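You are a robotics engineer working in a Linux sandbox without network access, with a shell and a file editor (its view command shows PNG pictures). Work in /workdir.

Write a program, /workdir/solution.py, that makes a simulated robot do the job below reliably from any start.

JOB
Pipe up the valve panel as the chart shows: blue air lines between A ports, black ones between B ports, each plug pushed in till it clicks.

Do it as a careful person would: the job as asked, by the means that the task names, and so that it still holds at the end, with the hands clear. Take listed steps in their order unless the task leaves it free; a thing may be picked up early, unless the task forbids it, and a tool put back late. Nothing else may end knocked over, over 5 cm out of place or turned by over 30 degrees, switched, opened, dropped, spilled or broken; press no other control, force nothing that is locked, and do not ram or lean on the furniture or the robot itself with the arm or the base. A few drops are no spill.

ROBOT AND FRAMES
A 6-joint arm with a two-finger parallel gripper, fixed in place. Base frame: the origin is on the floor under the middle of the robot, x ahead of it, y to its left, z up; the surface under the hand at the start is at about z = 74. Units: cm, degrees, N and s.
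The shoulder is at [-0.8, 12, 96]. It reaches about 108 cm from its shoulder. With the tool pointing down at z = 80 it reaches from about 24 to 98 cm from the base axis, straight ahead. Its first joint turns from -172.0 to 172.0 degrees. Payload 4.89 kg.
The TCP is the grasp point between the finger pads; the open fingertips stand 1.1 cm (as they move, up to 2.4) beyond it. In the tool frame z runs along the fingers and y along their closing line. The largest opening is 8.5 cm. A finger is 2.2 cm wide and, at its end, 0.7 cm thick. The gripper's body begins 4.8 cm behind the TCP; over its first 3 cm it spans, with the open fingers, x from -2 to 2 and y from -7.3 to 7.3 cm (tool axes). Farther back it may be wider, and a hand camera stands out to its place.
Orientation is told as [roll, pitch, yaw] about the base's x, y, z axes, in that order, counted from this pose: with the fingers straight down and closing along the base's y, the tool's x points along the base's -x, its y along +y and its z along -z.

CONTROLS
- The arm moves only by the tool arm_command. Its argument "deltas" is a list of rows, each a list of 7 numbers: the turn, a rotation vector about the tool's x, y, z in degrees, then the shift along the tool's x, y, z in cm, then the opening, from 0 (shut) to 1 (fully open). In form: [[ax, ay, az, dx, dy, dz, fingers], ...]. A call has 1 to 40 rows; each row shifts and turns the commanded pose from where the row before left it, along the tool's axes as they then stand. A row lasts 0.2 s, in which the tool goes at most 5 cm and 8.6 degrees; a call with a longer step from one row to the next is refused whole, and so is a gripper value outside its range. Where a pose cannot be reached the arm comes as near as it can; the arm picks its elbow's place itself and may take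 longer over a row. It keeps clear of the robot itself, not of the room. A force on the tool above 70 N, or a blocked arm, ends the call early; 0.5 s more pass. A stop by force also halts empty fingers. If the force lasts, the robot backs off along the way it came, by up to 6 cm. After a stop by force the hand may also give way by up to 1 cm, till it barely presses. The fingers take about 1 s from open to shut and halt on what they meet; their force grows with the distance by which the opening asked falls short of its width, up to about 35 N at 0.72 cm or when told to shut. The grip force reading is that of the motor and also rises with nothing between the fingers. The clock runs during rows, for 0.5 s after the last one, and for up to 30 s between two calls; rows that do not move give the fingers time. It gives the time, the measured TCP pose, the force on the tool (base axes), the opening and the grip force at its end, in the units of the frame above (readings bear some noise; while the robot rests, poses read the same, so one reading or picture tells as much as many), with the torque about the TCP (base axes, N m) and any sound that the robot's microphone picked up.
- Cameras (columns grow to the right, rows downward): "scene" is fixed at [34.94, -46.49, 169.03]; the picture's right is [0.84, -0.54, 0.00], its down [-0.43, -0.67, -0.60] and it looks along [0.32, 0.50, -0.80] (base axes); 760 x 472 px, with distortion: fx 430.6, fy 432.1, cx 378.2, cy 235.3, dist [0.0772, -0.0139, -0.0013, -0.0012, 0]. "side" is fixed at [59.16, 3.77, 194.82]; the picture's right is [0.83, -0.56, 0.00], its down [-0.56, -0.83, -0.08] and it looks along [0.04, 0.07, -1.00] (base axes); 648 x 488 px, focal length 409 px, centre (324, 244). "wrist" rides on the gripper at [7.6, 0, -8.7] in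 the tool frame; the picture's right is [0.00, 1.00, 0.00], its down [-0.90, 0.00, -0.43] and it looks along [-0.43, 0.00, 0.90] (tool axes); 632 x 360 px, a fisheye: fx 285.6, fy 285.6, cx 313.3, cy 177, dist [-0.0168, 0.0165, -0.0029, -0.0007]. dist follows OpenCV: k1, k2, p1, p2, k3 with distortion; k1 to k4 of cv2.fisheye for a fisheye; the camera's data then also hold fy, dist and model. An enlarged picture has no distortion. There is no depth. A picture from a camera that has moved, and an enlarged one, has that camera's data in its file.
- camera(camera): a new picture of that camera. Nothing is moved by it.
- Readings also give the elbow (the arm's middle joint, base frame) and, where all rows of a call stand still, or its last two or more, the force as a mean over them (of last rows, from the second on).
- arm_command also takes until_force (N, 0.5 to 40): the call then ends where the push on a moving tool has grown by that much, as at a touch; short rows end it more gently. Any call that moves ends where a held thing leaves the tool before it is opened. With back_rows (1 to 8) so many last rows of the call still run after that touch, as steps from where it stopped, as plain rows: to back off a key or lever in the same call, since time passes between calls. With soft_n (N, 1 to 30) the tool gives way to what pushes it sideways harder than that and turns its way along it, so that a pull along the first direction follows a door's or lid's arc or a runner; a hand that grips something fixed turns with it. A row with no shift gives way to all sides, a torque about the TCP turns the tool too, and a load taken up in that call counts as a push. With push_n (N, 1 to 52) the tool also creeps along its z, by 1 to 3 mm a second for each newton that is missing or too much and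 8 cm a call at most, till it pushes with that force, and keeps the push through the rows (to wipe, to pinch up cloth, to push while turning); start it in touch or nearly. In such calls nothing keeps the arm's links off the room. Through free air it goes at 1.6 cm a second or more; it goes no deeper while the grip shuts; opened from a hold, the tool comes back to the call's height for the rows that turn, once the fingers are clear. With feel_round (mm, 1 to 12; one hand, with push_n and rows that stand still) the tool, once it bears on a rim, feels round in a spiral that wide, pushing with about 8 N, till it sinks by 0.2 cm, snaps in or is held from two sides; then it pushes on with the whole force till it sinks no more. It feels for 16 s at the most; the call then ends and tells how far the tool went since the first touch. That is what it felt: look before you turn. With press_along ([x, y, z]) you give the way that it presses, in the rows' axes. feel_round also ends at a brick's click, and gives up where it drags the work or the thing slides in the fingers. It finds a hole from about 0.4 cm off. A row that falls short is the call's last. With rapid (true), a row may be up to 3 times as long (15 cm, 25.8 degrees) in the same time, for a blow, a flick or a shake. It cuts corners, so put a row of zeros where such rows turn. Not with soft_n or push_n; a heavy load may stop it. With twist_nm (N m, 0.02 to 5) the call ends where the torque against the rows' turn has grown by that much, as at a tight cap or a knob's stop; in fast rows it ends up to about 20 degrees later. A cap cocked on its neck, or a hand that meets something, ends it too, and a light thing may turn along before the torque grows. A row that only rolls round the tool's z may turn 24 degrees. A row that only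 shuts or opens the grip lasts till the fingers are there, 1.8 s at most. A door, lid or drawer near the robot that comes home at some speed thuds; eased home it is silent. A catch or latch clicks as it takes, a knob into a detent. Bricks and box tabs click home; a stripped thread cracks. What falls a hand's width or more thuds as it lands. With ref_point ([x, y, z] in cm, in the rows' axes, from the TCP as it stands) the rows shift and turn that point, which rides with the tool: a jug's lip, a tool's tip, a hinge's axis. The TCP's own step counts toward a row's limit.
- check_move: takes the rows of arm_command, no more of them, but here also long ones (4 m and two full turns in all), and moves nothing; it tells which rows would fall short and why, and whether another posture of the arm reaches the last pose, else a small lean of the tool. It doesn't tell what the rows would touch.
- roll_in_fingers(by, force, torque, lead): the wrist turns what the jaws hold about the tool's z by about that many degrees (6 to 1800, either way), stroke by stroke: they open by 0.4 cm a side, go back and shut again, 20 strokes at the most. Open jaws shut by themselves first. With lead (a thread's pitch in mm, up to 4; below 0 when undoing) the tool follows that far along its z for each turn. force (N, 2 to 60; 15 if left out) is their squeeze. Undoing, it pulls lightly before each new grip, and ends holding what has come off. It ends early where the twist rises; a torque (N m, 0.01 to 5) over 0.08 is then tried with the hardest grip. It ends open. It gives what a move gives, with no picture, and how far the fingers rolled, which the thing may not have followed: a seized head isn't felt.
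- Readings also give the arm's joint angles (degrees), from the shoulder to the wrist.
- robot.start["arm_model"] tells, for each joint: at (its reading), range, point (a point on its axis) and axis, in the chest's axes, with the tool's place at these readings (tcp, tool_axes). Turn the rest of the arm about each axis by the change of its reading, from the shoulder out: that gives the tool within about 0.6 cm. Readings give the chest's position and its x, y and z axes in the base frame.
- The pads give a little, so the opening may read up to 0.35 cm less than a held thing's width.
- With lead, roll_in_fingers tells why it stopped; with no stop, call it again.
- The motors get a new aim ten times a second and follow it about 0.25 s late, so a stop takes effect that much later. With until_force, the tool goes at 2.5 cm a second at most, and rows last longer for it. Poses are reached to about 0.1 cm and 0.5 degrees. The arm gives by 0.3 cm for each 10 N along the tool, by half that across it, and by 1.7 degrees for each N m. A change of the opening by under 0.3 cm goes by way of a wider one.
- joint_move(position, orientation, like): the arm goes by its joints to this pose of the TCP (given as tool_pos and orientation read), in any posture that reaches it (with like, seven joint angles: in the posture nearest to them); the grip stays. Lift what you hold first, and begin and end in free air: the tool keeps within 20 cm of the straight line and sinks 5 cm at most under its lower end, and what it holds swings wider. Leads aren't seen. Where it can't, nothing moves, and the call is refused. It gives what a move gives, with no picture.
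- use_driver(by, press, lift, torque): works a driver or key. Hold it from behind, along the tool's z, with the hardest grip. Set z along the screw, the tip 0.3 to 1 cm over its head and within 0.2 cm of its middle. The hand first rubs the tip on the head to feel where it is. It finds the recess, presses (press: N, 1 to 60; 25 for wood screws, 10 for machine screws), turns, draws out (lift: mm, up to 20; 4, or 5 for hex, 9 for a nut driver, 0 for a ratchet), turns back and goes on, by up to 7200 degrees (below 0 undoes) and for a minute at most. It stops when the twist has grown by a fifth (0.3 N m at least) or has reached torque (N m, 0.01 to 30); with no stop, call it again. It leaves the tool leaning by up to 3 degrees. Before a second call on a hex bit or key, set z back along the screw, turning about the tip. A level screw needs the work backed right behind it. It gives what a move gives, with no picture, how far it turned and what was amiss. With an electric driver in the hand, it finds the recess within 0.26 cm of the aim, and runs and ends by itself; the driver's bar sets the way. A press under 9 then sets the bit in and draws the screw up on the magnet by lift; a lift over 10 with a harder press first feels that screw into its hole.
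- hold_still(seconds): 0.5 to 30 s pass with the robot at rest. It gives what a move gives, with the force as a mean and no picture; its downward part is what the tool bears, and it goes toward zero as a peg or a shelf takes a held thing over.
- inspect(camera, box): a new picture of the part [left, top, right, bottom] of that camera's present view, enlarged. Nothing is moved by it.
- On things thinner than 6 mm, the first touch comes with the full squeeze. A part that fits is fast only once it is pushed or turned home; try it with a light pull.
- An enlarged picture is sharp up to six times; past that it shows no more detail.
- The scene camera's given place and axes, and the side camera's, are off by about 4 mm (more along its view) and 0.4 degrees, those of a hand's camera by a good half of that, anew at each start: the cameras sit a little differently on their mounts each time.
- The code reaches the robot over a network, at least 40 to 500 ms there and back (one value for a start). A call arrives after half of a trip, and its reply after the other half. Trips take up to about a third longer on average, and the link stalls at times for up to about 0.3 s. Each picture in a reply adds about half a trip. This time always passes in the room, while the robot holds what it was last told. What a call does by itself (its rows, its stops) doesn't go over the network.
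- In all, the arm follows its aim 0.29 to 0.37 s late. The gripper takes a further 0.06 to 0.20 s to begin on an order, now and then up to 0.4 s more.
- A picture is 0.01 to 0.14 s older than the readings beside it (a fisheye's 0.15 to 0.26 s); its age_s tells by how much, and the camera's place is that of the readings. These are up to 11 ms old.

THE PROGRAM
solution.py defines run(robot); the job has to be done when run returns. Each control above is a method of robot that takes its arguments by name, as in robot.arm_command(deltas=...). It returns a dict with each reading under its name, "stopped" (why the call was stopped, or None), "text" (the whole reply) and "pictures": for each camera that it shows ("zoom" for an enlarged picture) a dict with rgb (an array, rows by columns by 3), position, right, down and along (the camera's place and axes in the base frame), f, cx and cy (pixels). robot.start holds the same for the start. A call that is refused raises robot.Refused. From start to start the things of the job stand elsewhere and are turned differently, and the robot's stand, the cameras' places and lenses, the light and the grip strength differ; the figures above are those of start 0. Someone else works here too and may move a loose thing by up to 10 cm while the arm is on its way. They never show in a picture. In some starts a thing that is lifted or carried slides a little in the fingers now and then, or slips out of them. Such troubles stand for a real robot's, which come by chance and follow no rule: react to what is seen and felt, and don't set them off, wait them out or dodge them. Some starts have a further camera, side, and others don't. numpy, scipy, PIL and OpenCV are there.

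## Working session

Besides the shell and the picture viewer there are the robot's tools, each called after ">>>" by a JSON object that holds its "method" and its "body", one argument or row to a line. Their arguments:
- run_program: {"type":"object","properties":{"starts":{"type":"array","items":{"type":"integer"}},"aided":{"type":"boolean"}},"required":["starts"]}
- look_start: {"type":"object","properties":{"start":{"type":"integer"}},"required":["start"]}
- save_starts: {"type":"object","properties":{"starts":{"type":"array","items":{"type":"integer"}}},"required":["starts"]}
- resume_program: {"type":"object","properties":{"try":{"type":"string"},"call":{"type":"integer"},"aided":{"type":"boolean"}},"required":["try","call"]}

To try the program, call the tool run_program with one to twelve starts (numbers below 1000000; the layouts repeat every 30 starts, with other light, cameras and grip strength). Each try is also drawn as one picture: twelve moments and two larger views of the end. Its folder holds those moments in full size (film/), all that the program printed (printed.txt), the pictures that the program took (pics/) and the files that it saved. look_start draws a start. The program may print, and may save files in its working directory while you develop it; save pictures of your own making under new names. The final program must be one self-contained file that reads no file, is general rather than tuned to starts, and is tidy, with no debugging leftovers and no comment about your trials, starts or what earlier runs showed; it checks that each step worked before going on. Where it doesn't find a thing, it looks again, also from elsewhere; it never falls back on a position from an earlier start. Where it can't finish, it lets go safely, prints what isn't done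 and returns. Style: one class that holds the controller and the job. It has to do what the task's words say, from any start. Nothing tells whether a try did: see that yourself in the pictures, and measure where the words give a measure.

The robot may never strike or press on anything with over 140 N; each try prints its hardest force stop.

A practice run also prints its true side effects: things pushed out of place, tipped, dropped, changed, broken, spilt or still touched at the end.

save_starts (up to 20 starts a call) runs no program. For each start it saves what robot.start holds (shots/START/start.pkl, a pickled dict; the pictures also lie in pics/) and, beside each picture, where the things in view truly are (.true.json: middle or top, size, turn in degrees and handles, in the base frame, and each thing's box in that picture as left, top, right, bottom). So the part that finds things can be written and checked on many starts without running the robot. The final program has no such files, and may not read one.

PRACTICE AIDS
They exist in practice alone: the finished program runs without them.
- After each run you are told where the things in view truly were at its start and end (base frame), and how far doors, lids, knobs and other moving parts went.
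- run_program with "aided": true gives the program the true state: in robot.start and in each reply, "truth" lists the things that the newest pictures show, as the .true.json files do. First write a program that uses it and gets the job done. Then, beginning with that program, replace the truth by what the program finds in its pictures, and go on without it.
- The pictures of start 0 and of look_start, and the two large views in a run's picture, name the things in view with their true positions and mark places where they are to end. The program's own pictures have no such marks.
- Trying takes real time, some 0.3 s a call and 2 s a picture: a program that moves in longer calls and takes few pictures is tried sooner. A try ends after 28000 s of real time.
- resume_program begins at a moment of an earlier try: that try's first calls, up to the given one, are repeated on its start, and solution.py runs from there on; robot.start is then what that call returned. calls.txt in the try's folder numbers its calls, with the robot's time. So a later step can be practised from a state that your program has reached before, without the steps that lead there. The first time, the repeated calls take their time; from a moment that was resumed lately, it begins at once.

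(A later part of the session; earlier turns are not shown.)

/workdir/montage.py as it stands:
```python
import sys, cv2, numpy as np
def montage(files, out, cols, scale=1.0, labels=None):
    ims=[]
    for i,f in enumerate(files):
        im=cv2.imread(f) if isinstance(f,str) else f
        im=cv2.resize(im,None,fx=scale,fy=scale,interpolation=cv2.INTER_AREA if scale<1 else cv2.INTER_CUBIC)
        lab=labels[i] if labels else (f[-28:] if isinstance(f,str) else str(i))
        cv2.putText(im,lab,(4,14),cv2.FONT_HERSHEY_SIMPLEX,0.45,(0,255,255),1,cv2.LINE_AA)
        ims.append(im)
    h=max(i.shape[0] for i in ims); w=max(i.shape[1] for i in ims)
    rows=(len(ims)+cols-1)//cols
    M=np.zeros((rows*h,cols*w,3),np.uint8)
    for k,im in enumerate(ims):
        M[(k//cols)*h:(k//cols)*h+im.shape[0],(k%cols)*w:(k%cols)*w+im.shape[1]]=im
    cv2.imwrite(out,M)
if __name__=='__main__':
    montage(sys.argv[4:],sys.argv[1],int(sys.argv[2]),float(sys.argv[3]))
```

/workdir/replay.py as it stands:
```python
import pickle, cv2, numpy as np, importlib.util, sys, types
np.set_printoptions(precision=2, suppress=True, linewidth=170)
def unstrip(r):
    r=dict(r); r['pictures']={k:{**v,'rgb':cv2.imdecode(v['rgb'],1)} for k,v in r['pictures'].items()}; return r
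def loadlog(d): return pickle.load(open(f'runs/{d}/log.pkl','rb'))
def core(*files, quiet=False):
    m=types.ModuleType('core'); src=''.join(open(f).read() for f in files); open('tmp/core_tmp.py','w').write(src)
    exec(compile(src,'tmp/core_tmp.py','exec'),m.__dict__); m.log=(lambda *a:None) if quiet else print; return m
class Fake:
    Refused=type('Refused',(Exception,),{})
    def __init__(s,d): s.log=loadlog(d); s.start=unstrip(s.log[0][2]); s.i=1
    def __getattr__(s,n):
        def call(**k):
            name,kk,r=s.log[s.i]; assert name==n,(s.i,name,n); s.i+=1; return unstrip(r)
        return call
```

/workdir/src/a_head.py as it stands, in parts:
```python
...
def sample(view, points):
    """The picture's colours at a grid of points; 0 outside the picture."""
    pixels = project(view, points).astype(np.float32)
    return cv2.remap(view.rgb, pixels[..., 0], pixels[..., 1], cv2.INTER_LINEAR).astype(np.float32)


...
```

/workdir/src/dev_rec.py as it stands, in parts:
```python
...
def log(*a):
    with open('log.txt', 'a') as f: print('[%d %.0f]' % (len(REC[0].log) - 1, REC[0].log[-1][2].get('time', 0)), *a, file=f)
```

>>> {"method": "run_program", "body": {
  "starts": [4,11,16],
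  "aided": true
}}

```text
start 4: the program ran to its end; ended at 656 s after 353 calls; force stops 0; side effects: none; picture: runs/011_start4/film.png
truly, at the start (base frame, cm): blue air line middle [60.0, 42.6, 74.5]; blue air plug middle [71.8, 51.3, 74.6], turned -63.0 degrees; blue air plug middle [68.8, 45.0, 74.7], turned -64.0 degrees; black air line middle [64.8, 41.8, 74.3]; black air plug middle [79.6, 40.1, 74.6], turned -106.0 degrees; black air plug middle [72.7, 38.5, 74.6], turned -98.0 degrees; blue air line middle [50.9, 37.0, 74.2]; blue air plug middle [65.0, 32.0, 74.6], turned -115.0 degrees; blue air plug middle [57.7, 31.6, 74.6], turned -115.0 degrees; black air line middle [50.5, -29.0, 74.2]; black air plug middle [65.5, -29.0, 74.6], turned -95.0 degrees; black air plug middle [58.7, -31.8, 74.6], turned -95.0 degrees; blue air line middle [58.4, -35.3, 74.3]; blue air plug middle [73.4, -37.0, 74.6], turned -101.0 degrees; blue air plug middle [66.0, -39.2, 74.6], turned -104.0 degrees; black air line middle [54.6, -39.6, 74.3]
truly, at the end (base frame, cm): blue air line middle [46.6, 3.0, 75.2]; blue air plug middle [56.5, -10.0, 77.6], turned -90.0 degrees; blue air plug middle [55.7, 14.5, 77.3], turned 92.0 degrees; black air line middle [37.4, 4.1, 75.5]; black air plug middle [19.9, 7.0, 69.5], turned 76.0 degrees; black air plug middle [56.5, 1.6, 77.6], turned -90.0 degrees; blue air line middle [45.7, 12.5, 75.5]; blue air plug middle [56.5, 22.9, 77.6], turned -90.0 degrees; blue air plug middle [56.5, 5.4, 77.6], turned -90.0 degrees; black air line middle [50.6, -29.3, 74.2]; black air plug middle [65.5, -29.0, 74.6], turned -95.0 degrees; black air plug middle [58.9, -31.7, 74.6], turned -94.0 degrees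; blue air line middle [46.0, -9.8, 76.4]; blue air plug middle [56.5, -19.1, 77.6], turned 92.0 degrees; blue air plug middle [56.5, -2.3, 77.6], turned -90.0 degrees; black air line middle [45.7, -13.7, 76.4]

start 11: the program ran to its end; ended at 711 s after 374 calls; force stops 0; side effects: none; picture: runs/011_start11/film.png
truly, at the start (base frame, cm): blue air line middle [16.6, 72.8, 74.2]; blue air plug middle [25.1, 85.2, 74.6], turned -39.0 degrees; blue air plug middle [23.6, 77.9, 74.6], turned -40.0 degrees; black air line middle [28.0, 68.8, 74.3]; black air plug middle [41.5, 75.2, 74.6], turned -71.0 degrees; black air plug middle [36.7, 69.8, 74.6], turned -70.0 degrees; blue air line middle [20.9, 64.0, 74.4]; blue air plug middle [29.3, 77.0, 74.6], turned -39.0 degrees; blue air plug middle [26.8, 69.2, 74.8], turned -31.0 degrees; black air line middle [61.4, 8.6, 74.2]; black air plug middle [70.8, 20.2, 74.6], turned -45.0 degrees; black air plug middle [68.7, 13.1, 74.6], turned -45.0 degrees; blue air line middle [68.4, 5.2, 74.3]; blue air plug middle [76.2, 18.0, 74.6], turned -38.0 degrees; blue air plug middle [75.7, 10.2, 74.7], turned -40.0 degrees; black air line middle [77.1, 11.5, 74.2]
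truly, at the end (base frame, cm): blue air line middle [27.0, 37.7, 75.2]; blue air plug middle [27.3, 52.6, 77.6], turned -46.0 degrees; blue air plug middle [39.6, 40.2, 77.6], turned -45.0 degrees; black air line middle [28.1, 36.1, 76.0]; black air plug middle [30.0, 49.9, 77.6], turned -45.0 degrees; black air plug middle [42.4, 37.5, 77.6], turned -45.0 degrees; blue air line middle [18.1, 45.4, 74.9]; blue air plug middle [30.5, 38.4, 75.0], turned -126.0 degrees; blue air plug middle [24.3, 38.9, 74.6], turned -122.0 degrees; black air line middle [37.7, 28.7, 76.1]; black air plug middle [53.2, 26.7, 77.6], turned 134.0 degrees; black air plug middle [35.9, 44.0, 77.6], turned -45.0 degrees; blue air line middle [44.4, 20.1, 75.4]; blue air plug middle [45.1, 34.8, 77.6], turned -45.0 degrees; blue air plug middle [57.0, 22.9, 77.6], turned -45.0 degrees; black air line middle [48.2, 21.8, 78.5]

start 16: the program ran to its end; ended at 591 s after 363 calls; force stops 0; side effects: none; picture: runs/011_start16/film.png
truly, at the start (base frame, cm): blue air line middle [14.4, 77.2, 74.2]; blue air plug middle [18.8, 91.6, 74.6], turned -23.0 degrees; blue air plug middle [19.4, 84.1, 74.6], turned -22.0 degrees; black air line middle [13.3, 66.1, 74.7]; black air plug middle [24.1, 76.4, 74.6], turned 140.0 degrees; black air plug middle [19.7, 70.9, 74.6], turned 118.0 degrees; blue air line middle [21.5, 66.9, 74.2]; blue air plug middle [29.5, 79.5, 74.6], turned -38.0 degrees; blue air plug middle [28.3, 72.2, 74.6], turned -38.0 degrees; black air line middle [58.7, 17.4, 74.4]; black air plug middle [69.4, 27.8, 74.6], turned -57.0 degrees; black air plug middle [66.4, 21.3, 74.6], turned -47.0 degrees; blue air line middle [60.7,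 16.2, 74.3]; blue air plug middle [74.4, 21.6, 74.6], turned -76.0 degrees; blue air plug middle [69.7, 16.4, 74.6], turned -73.0 degrees; black air line middle [73.2, 13.5, 74.2]
truly, at the end (base frame, cm): blue air line middle [27.0, 44.7, 75.4]; blue air plug middle [27.3, 59.7, 77.6], turned -45.0 degrees; blue air plug middle [39.7, 47.3, 77.6], turned -45.0 degrees; black air line middle [27.5, 44.2, 76.0]; black air plug middle [42.3, 44.6, 77.6], turned 135.0 degrees; black air plug middle [30.0, 57.0, 77.6], turned 135.0 degrees; blue air line middle [34.5, 39.1, 75.7]; blue air plug middle [50.5, 36.4, 77.6], turned -45.0 degrees; blue air plug middle [33.2, 53.7, 77.6], turned 135.0 degrees; black air line middle [36.8, 36.2, 76.7]; black air plug middle [53.2, 33.7, 77.6], turned 135.0 degrees; black air plug middle [35.9, 51.0, 77.6], turned 135.0 degrees; blue air line middle [44.1, 27.3, 75.6]; blue air plug middle [45.1, 41.9, 77.6], turned -45.0 degrees; blue air plug middle [57.0, 30.0, 77.6], turned -45.0 degrees; black air line middle [45.7, 26.3, 76.5]
```

```bash
cd /workdir; cut -c1-260 runs/011_start4/log.txt | sed 's/namespace//g; s/array//g; s/np.float64//g; s/np.float32//g'
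```

```text
[3 0] match 0 -15 12.0 (([57.63,  0.  ]), (0.32739502164261264))
[15 0] calib 28 0.005661786067293574 [57.51  0.06 -0.03] 0.055604160561637944 [-0.02 -0.11 -0.35 -0.05 -0.01 -0.31]
[21 0] options [((1.9), 0, ([ 7.57, 31.97])), ((1.0), 0, ([ 0.12, 31.61])), ((5.0), 1, ([15.23, 38.48])), ((3.9), 0, ([11.4 , 44.95])), ((6.7), 1, ([22.23, 40.07])), ((2.3), 0
[23 0] pick (colour=0, at=([ 0.15, 31.61]), heading=(-26.0), fit=(1.0)) 0.0 0.0 [ -0.48  31.92  76.5  -26.     0.  ]
[27 46]   shut 1.39 [-0.49 31.97 76.48] [-0.04 -0.04 -0.09]
[30 51]   top [ -0.48  33.   122.     0.     0.  ] [ -0.53  32.94 121.87] 1.39
[39 65]   pre 4 [-1.83  5.4  79.43  0.    0.  ] [-3.45  5.44 79.45] 1.39
[41 70]   push ['snap'] [-1.76  5.34 79.48] [-14.2   -3.19   3.3 ] False
[42 71]   pull [-1.77  5.33 79.47] [-7.45 -1.51  1.51]
[49 0] mate 4 [(colour=0, at=([-14.53,  34.29]), heading=(81.0), fit=(0.8735141))] [(5.314021202813726)]
[51 0] pick (colour=0, at=([-14.46,  34.15]), heading=(81.0), fit=(1.0)) 0.0003770579 0.0 [-14.57  33.46  76.5   81.     0.  ]
[57 98]   shut 1.41 [-14.48  33.52  76.55] [-0.32 -0.25  0.33]
[65 109]   pre 0 [-1.73 22.9  79.51  0.    0.  ] [-3.28 22.91 79.49] 1.41
[67 114]   push ['snap'] [-1.6  22.85 79.49] [-3.3 -0.5  0.5] True
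[68 115]   pull [-1.62 22.87 79.48] [ 5.56 -2.02 -2.06]
[75 0] options [((5.0), 1, ([15.23, 38.5 ])), ((4.9), 0, ([11.4 , 44.96])), ((6.7), 1, ([22.18, 40.08])), ((2.3), 0, ([14.48, 51.24]))]
[77 0] pick (colour=0, at=([14.38, 51.21]), heading=(28.0), fit=(1.0)) 0.0 0.0 [13.77 50.88 76.5  28.    0.  ]
[81 140]   shut 1.42 [13.69 50.91 76.46] [-0.04  0.64  0.85]
[84 146]   top [  2.    50.38 122.     0.     0.  ] [  1.89  50.28 121.81] 1.42
[92 161]   pre 8 [ -1.85 -10.    79.41   0.     0.  ] [ -3.44 -10.04  79.36] 1.42
[94 165]   push ['snap'] [ -1.71 -10.07  79.47] [-16.3    0.62   6.4 ] False
[95 167]   pull [ -1.72 -10.06  79.46] [-7.45 -1.22  4.13]
[102 0] mate 8 [(colour=0, at=([-19.92,  17.66]), heading=(76.0), fit=(0.966792))] [(16.321668001966295)]
[104 0] pick (colour=0, at=([-19.93,  17.64]), heading=(76.0), fit=(0.9998447)) 0.011381529 0.0 [-20.1   16.96  76.5   76.     0.  ]
[107 189]   shut 1.4 [-19.6   17.    76.72] [-1.92  0.43  4.13]
[114 199]   pre 2 [-1.64 14.5  79.68  0.    0.  ] [-3.26 14.45 79.67] 1.4
[116 202]   push [] [-2.71 14.44 79.5 ] [-2.  -0.3  0.2] True
[118 214]   feel [] [-1.97 14.42 78.99] [-8.    0.39 -0.09]  tool's z of: [170.0, -170.0]
the tool went since the first touch: [0.74, -0.03, -0.48]
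chest position: [0.01, -0.0, 95.99]
chest axes: [[1.0, 0.0, 0.0], [0.0, 1.0, 0.0], [0.0, 0.0, 1.0]]
stopped in row 4: it sank and bears again, or is held from two sides; the commanded pose is now the measured one
[120 216]   pull [-2.16 14.4  78.96] [6.33 2.32 0.89]
[127 0] mate 8 [] []
[139 0] mate 8 [(colour=0, at=([  8.45, -39.18]), heading=(-14.0), fit=(0.97464085)), (colour=0, at=([ 15.92, -37.07]), heading=(-10.0), fit=(0.93064266))] [(4494.094983606939), np.f
[143 0] mate 8 [] []
[155 0] mate 8 [(colour=0, at=([  8.47, -39.2 ]), heading=(-14.0), fit=(0.9760738)), (colour=0, at=([ 15.86, -37.05]), heading=(-10.0), fit=(0.9484549))] [(4496.551150050875), np.flo
[159 0]    no room (colour=1, at=([ 0.79, 30.14]), heading=(23.0), fit=(0.9324267)) -1.7221228434980076
[159 0] options [((2.7), 1, ([-17.27,  34.7 ]))]
[161 0] pick (colour=1, at=([-17.26,  34.79]), heading=(86.0), fit=(0.9384569)) 0.00071875594 0.0 [-17.31  34.1   76.5   86.     0.  ]
[167 311]   shut 1.39 [-17.24  34.07  76.51] [0.19 0.04 0.13]
[170 316]   top [-17.12  34.27 122.     0.     0.  ] [-17.44  33.88 121.91] 1.39
[181 332]   pre 5 [-1.82  1.6  79.47  0.    0.  ] [-3.43  1.52 79.42] 1.39
[183 336]   push ['snap'] [-1.75  1.55 79.46] [-2.2  0.1  0.9] True
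[184 338]   pull [-1.76  1.55 79.46] [ 6.01  0.56 -1.55]
[191 0] mate 5 [(colour=1, at=([  8.21, -29.  ]), heading=(-6.0), fit=(0.7253276))] [(3258.0354303537674)]
[203 0] mate 5 [(colour=1, at=([  2.7 , -46.32]), heading=(-39.0), fit=(0.93216705)), (colour=1, at=([  9.58, -47.29]), heading=(-34.0), fit=(0.9234701)), (colour=1, at=([  7.88,
[207 0] mate 5 [(colour=1, at=([  8.34, -28.97]), heading=(-7.0), fit=(0.6790589)), (colour=1, at=([  1.4 , -31.72]), heading=(-5.0), fit=(0.6712224))] [(3026.81024761777), np.float6
[219 0] mate 5 [(colour=1, at=([  2.69, -46.29]), heading=(-39.0), fit=(0.92975074)), (colour=1, at=([  9.58, -47.29]), heading=(-34.0), fit=(0.9268281)), (colour=1, at=([  7.86,
[223 0] mate 5 [(colour=1, at=([  8.25, -29.02]), heading=(-6.0), fit=(0.6926841))] [(2765.2284817359164)]
[235 0] mate 5 [(colour=1, at=([  2.74, -46.35]), heading=(-39.0), fit=(0.93236256)), (colour=1, at=([  9.58, -47.33]), heading=(-34.0), fit=(0.9222359)), (colour=1, at=([  7.9 ,
[239 0] options []
[243 0]    no room (colour=1, at=([  7.9 , -29.01]), heading=(-5.0), fit=(0.9239681)) -2.9
[243 0]    no room (colour=1, at=([  1.02, -31.86]), heading=(-6.0), fit=(0.90586925)) -0.189074024104817
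[243 0] options [((1.5), 0, ([  8.44, -39.16])), ((2.1), 0, ([ 15.89, -37.04])), ((2.5), 1, ([  2.72, -46.3 ])), ((1.9), 1, ([  9.58, -47.28]))]
[245 0] pick (colour=0, at=([  8.47, -39.16]), heading=(-14.0), fit=(1.0)) 0.0 0.0 [  7.79 -38.99  76.5  -14.     0.  ]
[252 479]   shut 1.41 [  7.83 -38.99  76.47] [-0.11  0.13  0.36]
[255 484]   top [  4.   -38.47 122.     0.     0.  ] [  3.3  -38.97 121.94] 1.41
[266 502]   pre 6 [-1.76 -2.3  79.43  0.    0.  ] [-3.32 -2.28 79.34] 1.41
[268 506]   push ['snap'] [-1.73 -2.32 79.47] [-2.2 -1.1 -0.7] True
[269 507]   pull [-1.75 -2.33 79.45] [ 4.7  -3.63 -2.24]
[276 0] mate 6 [(colour=0, at=([-11.49, -30.35]), heading=(-75.0), fit=(0.8812654))] [(7.293255817979869)]
[278 0] pick (colour=0, at=([-11.52, -30.21]), heading=(-75.0), fit=(0.9991616)) 7.2914095e-06 0.0 [-11.7  -29.54  76.5  -75.     0.  ]
[281 531]   shut 1.41 [-11.76 -29.53  76.44] [-0.34  0.    1.28]
[289 541]   pre 10 [ -1.83 -19.1   79.39   0.     0.  ] [ -3.35 -19.11  79.34] 1.41
[291 546]   push ['snap'] [ -1.82 -19.13  79.34] [-0.6 -0.7 -0.7] True
[292 547]   pull [ -1.85 -19.14  79.31] [ 5.53 -0.19 -1.43]
[299 0]    no room (colour=1, at=([  7.9 , -29.03]), heading=(-5.0), fit=(0.9365874)) -2.9
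[299 0]    no room (colour=1, at=([  1.26, -31.81]), heading=(-5.0), fit=(0.85633147)) -0.23438727914616342
[299 0] options [((1.0), 1, ([ 10.81, -48.71])), ((0.6), 1, ([  3.25, -45.97]))]
[301 0] pick (colour=1, at=([  3.22, -45.96]), heading=(-65.0), fit=(0.9569559)) 0.0 0.0 [  2.93 -45.33  76.5  -65.     0.  ]
[307 573]   shut 1.41 [  2.92 -45.37  76.58] [ 0.03 -0.06 -0.19]
[310 579]   top [  2.83 -45.5  122.     0.     0.  ] [  2.53 -45.48 122.  ] 1.41
[319 594]   pre 7 [-1.76 -6.1  79.53  0.    0.  ] [-3.36 -6.13 79.58] 1.41
[321 599]   push ['snap'] [-1.78 -6.14 79.57] [-4.6 -0.8  0.8] True
[322 600]   pull [-1.81 -6.13 79.54] [ 7.51 -1.77 -2.51]
[329 0] mate 7 [(colour=1, at=([-25.06, -30.6 ]), heading=(-111.0), fit=(0.90129244)), (colour=1, at=([  8.29, -29.01]), heading=(-6.0), fit=(0.7579446))] [(7.683603976314268), np.fl
[331 0] pick (colour=1, at=([-24.96, -30.45]), heading=(-111.0), fit=(0.93348134)) 0.0 0.0 [ -24.71  -29.8    76.5  -111.      0.  ]
[334 624]   shut 1.4 [-24.81 -29.68  76.48] [-1.49  1.2   4.37]
[339 632]   pre 11 [ -1.88 -22.9   79.42   0.     0.  ] [ -3.46 -22.91  79.38] 1.4
[341 636]   push ['snap'] [ -2.05 -22.93  79.47] [-1.  -0.4 -0.8] True
[342 638]   pull [ -2.09 -22.91  79.43] [ 8.79 -2.9  -4.32]
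[349 0]    no room (colour=1, at=([  7.88, -29.02]), heading=(-5.0), fit=(0.9208673)) -2.9
[349 0]    no room (colour=1, at=([  1.22, -31.77]), heading=(-4.0), fit=(0.9101534)) -0.265168440925192
[349 0] options []
```

View /workdir/runs/011_start4/film.png

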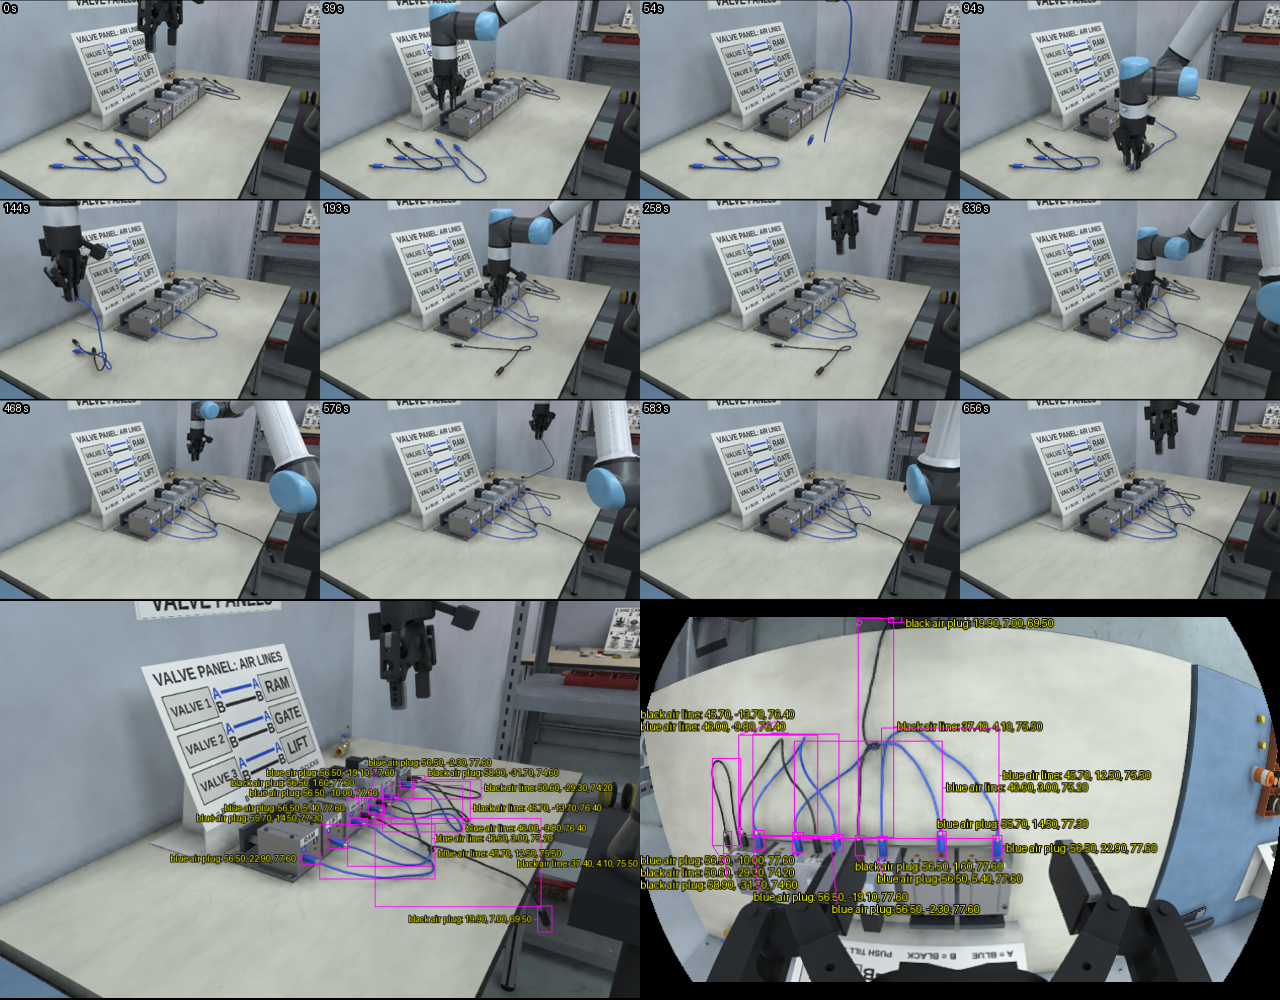

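```bash
cd /workdir && cat > showlog.sh <<'EOF'
sed 's/namespace//g; s/array//g; s/np.float64//g; s/np.float32//g; s/colour=//g; s/heading=//g; s/at=//g; s/fit=//g; s/[()]//g; s/  */ /g' runs/$1/log.txt | sed -E 's/([0-9]\.[0-9]{2})[0-9]+/\1/g' | cut -c1-${2:-170}
EOF
sh showlog.sh 011_start11 | grep -v "top\|options\|pull"; echo; sh showlog.sh 011_start16 | grep -v "top\|options\|pull\|shut\|pre"
cat > pics.py <<'EOF'
import sys
from replay import *
from montage import montage
# usage: pics.py run out cols scale idx...
L=loadlog(sys.argv[1]); ims=[];labs=[]
for a in sys.argv[5:]:
    i=int(a); r=unstrip(L[i][2])
    for k,v in r['pictures'].items(): ims.append(v['rgb'][...,::-1].copy()); labs.append(f'{i} {k}')
montage(ims,sys.argv[2],int(sys.argv[3]),float(sys.argv[4]),labs)
EOF
python3 - <<'EOF'
from replay import *
L=loadlog('011_start4')
print([(i,k.get('box',[0])[0]) for i,(n,k,r) in enumerate(L) if n in('inspect','camera')])
EOF
```

```text
[3 0] match 0 -15 8.0 [44.06, 36.82], 45.43
[5 0] match 35 -15 12.0 [44.23, 37.03], 45.42
[17 0] calib 29 0.00 [44.16 37.03 -0.06] 45.01 [ 0.07 0.04 0.17 -0.23 -0.03 -0.08]
[23 0] no room 1, [17.88, 28.43], -25.0, 0.88 0.39
[25 0] pick 0, [14.22, 43.36], 5.0, 1.0 0.0 0.0 [13.53 43.3 76.5 5. 0. ]
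[30 53] shut 1.41 [13.47 43.32 76.51] [-0.01 0.04 0.03]
[44 78] pre 4 [-1.85 5.4 79.46 0. 0. ] [-3.39 5.37 79.45] 1.41
[46 83] push ['snap'] [-1.84 5.44 79.41] [-0.92 0.78 -0.4 ] True
[54 0] mate 4 [0, [-13.04, 31.94], 74.0, 0.92] [5.28]
[56 0] pick 0, [-13.12, 31.81], 74.0, 1.0 0.0 0.0 [-13.32 31.14 76.5 74. 0. ]
[60 111] shut 1.4 [-13.33 31.08 76.54] [0.12 0.04 0. ]
[67 121] pre 0 [-1.86 22.9 79.49 0. 0. ] [-3.46 22.9 79.51] 1.32
[69 126] push ['snap'] [-1.79 22.95 79.34] [-0.57 0.99 -0.5 ] True
[77 0] no room 1, [17.87, 28.43], -25.0, 0.88 0.38
[79 0] pick 0, [17.58, 38.7 ], 6.0, 1.0 0.0 0.0 [16.88 38.62 76.5 6. 0. ]
[84 154] shut 1.41 [16.88 38.55 76.57] [ 0.1 -0.11 0.02]
[95 170] pre 8 [ -1.81 -10. 79.52 0. 0. ] [-17.93 16.9 120.54] 1.41
[97 174] push [] [-15.72 17.12 120.46] [ 0.49 -0.5 -0.6 ] False
[99 188] feel [] [ -7.72 17.15 120.4 ] [ 0.08 -0.08 -0.26] [0.05, 0.02, 0.0]
gripper_width: 1.41
grasp_force: 31.7
joint angles: [48.7, -3.0, 0.0, 84.0, 80.8, 89.9, 3.4]
elbow: [4.41, -1.35, 138.37]
joints allow a turn about the tool's z of: [170.0, -170.0]
chest position: [-0.01, -0.0, 95.99]
chest axes: [[1.0, 0.0, 0.0], [0.0, 1.0, 0.0], [0.0, 0.0, 1.0]]
[112 0] pick 1, [ 0.51, 35.25], 53.0, 0.91 0.00 0.0 [ 0.09 34.69 76.5 53. 0. ]
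[116 219] shut 1.39 [ 0.01 34.76 76.5 ] [0.32 0.02 1.57]
[128 241] pre 5 [-1.79 1.6 79.45 0. 0. ] [-3.43 1.54 79.47] 1.39
[130 245] push ['snap'] [-1.7 1.62 79.42] [-13.79 4.32 2.1 ] False
[138 0] mate 5 [1, [-16.86, 30.73], 90.0, 0.91, 1, [ 7.15, -30.83], 0.0, 0.84] [6.58, 4511.69]
[140 0] pick 1, [-16.86, 30.63], 91.0, 0.92 7.77e-05 0.0 [-16.85 29.93 76.5 91. 0. ]
[146 276] shut 1.2 [-16.8 29.91 76.49] [0.16 0.18 0.22]
[154 288] pre 1 [-1.82 19.1 79.44 0. 0. ] [-3.34 19.09 79.51] 1.2
[156 291] push [] [-3. 19.02 79.5 ] [-2.33 1.49 -0.4 ] True
[158 299] feel ['snap'] [-1.67 19.16 79.2 ] [-7.35 0.46 0.29] : [170.0, -180.0]
the tool went since the first touch: [0.83, 1.06, -0.29]
chest position: [-0.01, -0.0, 95.99]
chest axes: [[1.0, 0.0, 0.0], [0.0, 1.0, 0.0], [0.0, 0.0, 1.0]]
heard: snap
[171 0] no room 1, [ 6.82, -30.8 ], 1.0, 0.95 -1.18
[173 0] pick 0, [ 9.05, -36.16], 6.0, 1.0 6.25e-05 0.0 [ 8.35 -36.23 76.5 6. 0. ]
[179 341] shut 1.4 [ 8.33 -36.19 76.49] [-0.16 -0.08 -0.02]
[193 366] pre 6 [-1.82 -2.3 79.45 0. 0. ] [-3.43 -2.36 79.35] 1.4
[195 370] push ['snap'] [-1.76 -2.27 79.39] [-11.24 1.91 1. ] False
[203 0] mate 6 [0, [-12.75, 15.37], -77.0, 0.98, 0, [-19.79, -30.82], -83.0, 0.95, 0, [-8.57, 10.5 ], -71.0, 0.79] [2115.67, 4.43, 1531.28]
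[205 0] pick 0, [-19.84, -30.7 ], -83.0, 1.0 0.0 0.0 [-19.93 -30.01 76.5 -83. 0. ]
[212 402] shut 1.38 [-20.02 -29.96 76.54] [-0.1 0.04 0.1 ]
[220 414] pre 10 [ -1.86 -19.1 79.5 0. 0. ] [ -3.44 -19.09 79.58] 1.38
[222 419] push ['snap'] [ -1.63 -19.07 79.53] [-14.99 1.13 3.5 ] False
[230 0] no room 1, [ 6.82, -30.8 ], 1.0, 0.94 -1.18
[232 0] pick 1, [ 12.77, -45.33], -15.0, 0.89 0.00 0.0 [ 12.1 -45.15 76.5 -15. 0. ]
[239 451] shut 1.4 [ 12.14 -45.23 76.5 ] [ 0.24 -0.18 0.84]
[253 476] pre 7 [-1.73 -6.1 79.46 0. 0. ] [-3.19 -6.09 79.42] 1.38
[255 481] push ['snap'] [-1.66 -6.09 79.34] [-1.34 -0.35 0.5 ] True
[263 0] mate 7 [1, [-17.6 , -31.85], -89.0, 0.84, 1, [ 7.17, -30.84], 0.0, 0.84] [5.11, 851.45]
[265 0] pick 1, [-17.65, -31.78], -88.0, 0.90 0.10 0.0 [-17.68 -31.08 76.75 -88. 0. ]
[271 511] shut 1.28 [-17.66 -31.06 76.85] [ 0.91 -0.47 4.34]
[279 523] pre 11 [ -1.81 -22.9 79.81 0. 0. ] [ -3.37 -22.86 79.8 ] 1.25
[281 528] push ['snap'] [ -1.62 -22.83 79.86] [-15.34 -2.33 2. ] False
[289 0] no room 1, [ 5.66, -30.78], -5.0, 0.93 -1.26
[291 0] pick 1, [ 0.84, -34.1 ], -6.0, 0.95 0.0 0.0 [ 0.14 -34.03 76.5 -6. 0. ]
[298 558] shut 1.4 [ 0.22 -34.04 76.5 ] [0. 0.54 1.16]
[312 584] pre 3 [-1.72 10.7 79.45 0. 0. ] [-3.24 10.78 79.48] 1.4
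[314 588] push ['snap'] [-1.68 10.76 79.47] [-2.55 -0.28 2. ] True
[322 0] mate 3 [1, [-19.14, -12.73], -78.0, 0.81] [13.09]
[324 0] pick 1, [-19.17, -12.86], -79.0, 0.81 0.16 0.0 [-19.3 -12.17 76.75 -79. 0. ]
[327 618] shut 1.33 [-19.47 -12.3 77.05] [ 0.64 -0.66 3.33]
[335 630] pre 9 [ -1.7 -13.8 80.01 0. 0. ] [ -3.3 -13.78 80.03] 1.28
[337 634] push [] [ -2.45 -13.85 79.86] [-1.2 0.21 -0.7 ] True
[339 649] feel [] [ -1.62 -13.94 80.26] [-7.76 0.23 -0.66] e tool's z of: [200.0, -140.0]
the tool went since the first touch: [0.61, 0.53, 0.35]
chest position: [-0.01, -0.0, 95.99]
chest axes: [[1.0, 0.0, 0.0], [0.0, 1.0, 0.0], [0.0, 0.0, 1.0]]
[348 0] mate 3 [1, [ -4.64, -15.84], -46.0, 0.93] [11.86]
[350 0] pick 1, [ -4.81, -15.87], -46.0, 0.97 0.0 0.0 [ -5.29 -15.37 76.5 -46. 0. ]
[354 676] shut 1.19 [ -5.2 -15.39 76.49] [0.65 0.28 1.13]
[360 685] pre 9 [ -1.71 -13.8 79.45 0. 0. ] [ -3.25 -13.79 79.4 ] 1.19
[362 690] push ['snap'] [ -1.55 -13.74 79.37] [-11.67 -3.74 -0.3 ] False

[3 0] match 0 -15 0.0 None
[5 0] match 35 -15 12.0 [44.38, 43.93], 44.69
[17 0] calib 29 0.00 [44.19 44.16 0.01] 44.92 [ 0.08 0.05 -0.1 -0.04 0.03 0.17]
[23 0] no room 0, [ 8.54, 31.14], 6.0, 0.96 -0.90
[23 0] no room 0, [15.58, 51.56], 23.0, 0.89 -10.0
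[25 0] pick 0, [10.66, 45.78], 23.0, 1.0 0.0 0.0 [10.01 45.5 76.5 23. 0. ]
[43 67] push ['snap'] [-1.7 5.42 79.4 ] [-12.8 -0.37 3.8 ] False
[51 0] mate 4 [0, [-15.9 , 34.35], 86.0, 0.88, 0, [ 8.81, 31.09], 7.0, 0.70] [5.14, 1572.79]
[53 0] pick 0, [-16.01, 34.23], 85.0, 1.0 0.0 0.0 [-16.07 33.53 76.5 85. 0. ]
[69 109] push ['snap'] [-1.82 22.92 79.55] [-0.92 -0.21 -1.7 ] True
[77 0] no room 0, [ 8.55, 31.07], 6.0, 0.97 -0.97
[79 0] pick 1, [ 8.51, 37. ], 5.0, 0.98 0.03 0.0 [ 7.81 36.94 76.75 5. 0. ]
[100 160] push ['snap'] [-1.72 1.66 79.71] [-1.41 -0.43 -0.3 ] True
[108 0] mate 5 [1, [-21.78, 25.37], 84.0, 0.95, 1, [ 6.5 , -29.58], -12.0, 0.80] [7.06, 2426.38]
[110 0] pick 1, [-21.85, 25.28], 83.0, 0.99 0.0 0.0 [-21.94 24.59 76.5 83. 0. ]
[125 200] push ['snap'] [-1.86 19.11 79.43] [-1.48 -0.21 -0.9 ] True
[133 0] no room 0, [ 8.54, 31.06], 6.0, 0.96 -0.98
[135 0] pick 0, [14.48, 35.39], 7.0, 1.0 0.0 0.0 [13.79 35.31 76.5 7. 0. ]
[156 251] push ['snap'] [-1.71 -9.96 79.5 ] [-2.33 -0.22 2.6 ] True
[164 0] mate 8 [0, [-18.66, 17.35], 74.0, 0.98] [16.37]
[166 0] pick 0, [-18.74, 17.34], 74.0, 0.99 0.09 0.0 [-18.94 16.67 76.75 74. 0. ]
[181 289] push ['snap'] [-1.7 14.54 79.67] [-1.13 -0.43 -0.9 ] True
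[193 0] no room 1, [ 6.25, -29.45], -11.0, 0.91 -2.58
[193 0] no room 1, [ -0.54, -31.96], -3.0, 0.90 0.17
[195 0] pick 1, [ 6.14, -46.71], -19.0, 0.91 4.12e-08 0.0 [ 5.47 -46.48 76.5 -19. 0. ]
[214 348] push ['snap'] [-1.7 -6.07 79.45] [-16.26 -0.02 3.9 ] False
[222 0] mate 7 [1, [ -9.84, -35.53], -83.0, 0.83, 1, [ 6.48, -29.5 ], -12.0, 0.79] [7.22, 75.65]
[224 0] pick 1, [ -9.81, -35.37], -82.0, 0.97 0.08 0.0 [ -9.9 -34.68 76.75 -82. 0. ]
[239 389] push ['snap'] [ -1.75 -22.91 79.66] [-0.35 -0.78 -3.4 ] True
[247 0] no room 1, [ 6.28, -29.45], -10.0, 0.92 -2.59
[247 0] no room 1, [ -0.52, -31.97], -3.0, 0.89 0.17
[249 0] pick 0, [ 5.44, -37.3 ], -31.0, 1.0 0.0 0.0 [ 4.84 -36.94 76.5 -31. 0. ]
[268 437] push ['snap'] [-1.67 -2.26 79.65] [-15.2 1.46 0.5 ] False
[276 0] mate 6 [0, [-21.95, -29.07], -88.0, 0.93] [6.28]
[278 0] pick 0, [-21.88, -28.98], -88.0, 1.0 0.0 0.0 [-21.9 -28.28 76.5 -88. 0. ]
[294 478] push ['snap'] [ -1.54 -19.08 79.45] [-13.44 4.22 2.3 ] False
[302 0] no room 1, [ 6.58, -27.52], 33.0, 0.56 -2.9
[304 0] pick 1, [ 1.82, -32.67], 42.0, 0.77 0.07 0.0 [ 1.3 -33.14 76.75 42. 0. ]
[326 530] push ['snap'] [-1.71 10.73 79.76] [-1.06 -0.5 -0.3 ] True
[334 0] mate 3 [1, [-24.64, -15.78], -113.0, 0.97] [5.06]
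[336 0] pick 1, [-24.6 , -15.87], -113.0, 0.99 0.0 0.0 [ -24.32 -15.23 76.5 -113. 0. ]
[351 572] push ['snap'] [ -1.66 -13.79 79.53] [-13.44 3.94 0.4 ] False
[(3, 0), (5, 190), (7, 190), (9, 200), (11, 200), (13, 200), (15, 200), (17, 170), (19, 180), (21, 180), (23, 200), (28, 250), (31, 0), (33, 0), (37, 250), (40, 250), (47, 180), (49, 180), (51, 200), (58, 250), (61, 250), (66, 250), (73, 180), (75, 180), (77, 200), (82, 250), (85, 0), (87, 0), (91, 250), (93, 250), (100, 180), (102, 180), (104, 200), (108, 250), (111, 250), (115, 250), (117, 250), (119, 250), (125, 180), (127, 180), (129, 180), (131, 180), (133, 180), (135, 180), (137, 180), (139, 180), (141, 180), (143, 180), (145, 180), (147, 180), (149, 180), (151, 180), (153, 180), (155, 180), (157, 180), (159, 180), (161, 200), (168, 250), (171, 0), (173, 0), (177, 250), (182, 250), (189, 180), (191, 180), (193, 180), (195, 180), (197, 180), (199, 180), (201, 180), (203, 180), (205, 180), (207, 180), (209, 180), (211, 180), (213, 180), (215, 180), (217, 180), (219, 180), (221, 180), (223, 180), (225, 180), (227, 180), (229, 180), (231, 180), (233, 180), (235, 180), (237, 180), (239, 180), (241, 180), (243, 180), (245, 200), (253, 250), (256, 0), (258, 0), (262, 250), (267, 250), (274, 180), (276, 180), (278, 200), (282, 250), (285, 250), (290, 250), (297, 180), (299, 180), (301, 200), (308, 250), (311, 0), (313, 0), (317, 250), (320, 250), (327, 180), (329, 180), (331, 200), (335, 250), (338, 250), (340, 250), (347, 180), (349, 180), (351, 180), (353, 180)]
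```

```bash
cd /workdir && python3 pics.py 011_start4 tmp/m1.png 4 0.7 104 108 111 115 117 119 161 168 177 182 335 340 && python3 pics.py 011_start4 tmp/m2.png 3 0.85 31 33 85 87 171 173 256 258 311 313 && python3 - <<'EOF'
from replay import *
L=loadlog('011_start11')
for i in range(84,97):
    n,k,r=L[i]; print(i,n,len(k.get('deltas',[])),r.get('tool_pos'),r.get('joint angles'),r.get('stopped'), r.get('force'))
print(L[90][2]['text'])
EOF
```

```text
84 arm_command 2 [28.82, 76.22, 76.51] [63.6, 54.6, 0.0, 65.9, 120.5, 90.0, 12.6] None [-0.1, 0.2, 0.7]
85 inspect 0 None None None None
86 arm_command 12 [19.6, 67.16, 100.02] [67.3, 26.8, 0.0, 77.5, 104.4, 90.0, 19.4] None [0.2, -0.9, 0.4]
87 arm_command 9 [19.72, 67.06, 121.8] [67.1, 28.1, 0.0, 43.3, 71.3, 89.9, 21.9] None [-0.4, 0.3, -1.1]
88 camera 0 None None None None
89 arm_command 16 [19.43, 36.34, 121.98] [49.4, -15.9, 0.0, 92.1, 76.0, 89.9, 4.2] None [0.2, -0.3, -0.2]
90 camera 0 None None None None
91 arm_command 18 [19.45, 36.32, 120.57] [49.4, -16.3, 0.0, 94.5, 78.0, 89.9, 4.1] None [-0.9, 0.5, -0.5]
92 arm_command 19 [19.54, 36.3, 120.48] [49.3, -16.4, 0.0, 94.7, 78.2, 89.9, 4.0] None [1.0, -0.5, 0.1]
93 arm_command 28 [19.53, 36.29, 120.48] [49.3, -16.4, 0.0, 94.7, 78.2, 89.9, 4.0] None [-0.2, 0.6, -0.5]
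94 inspect 0 None None None None
95 arm_command 27 [19.53, 36.29, 120.48] [49.3, -16.4, 0.0, 94.7, 78.2, 89.9, 4.0] None [-0.4, -0.6, -0.4]
96 inspect 0 None None None None
taken
```

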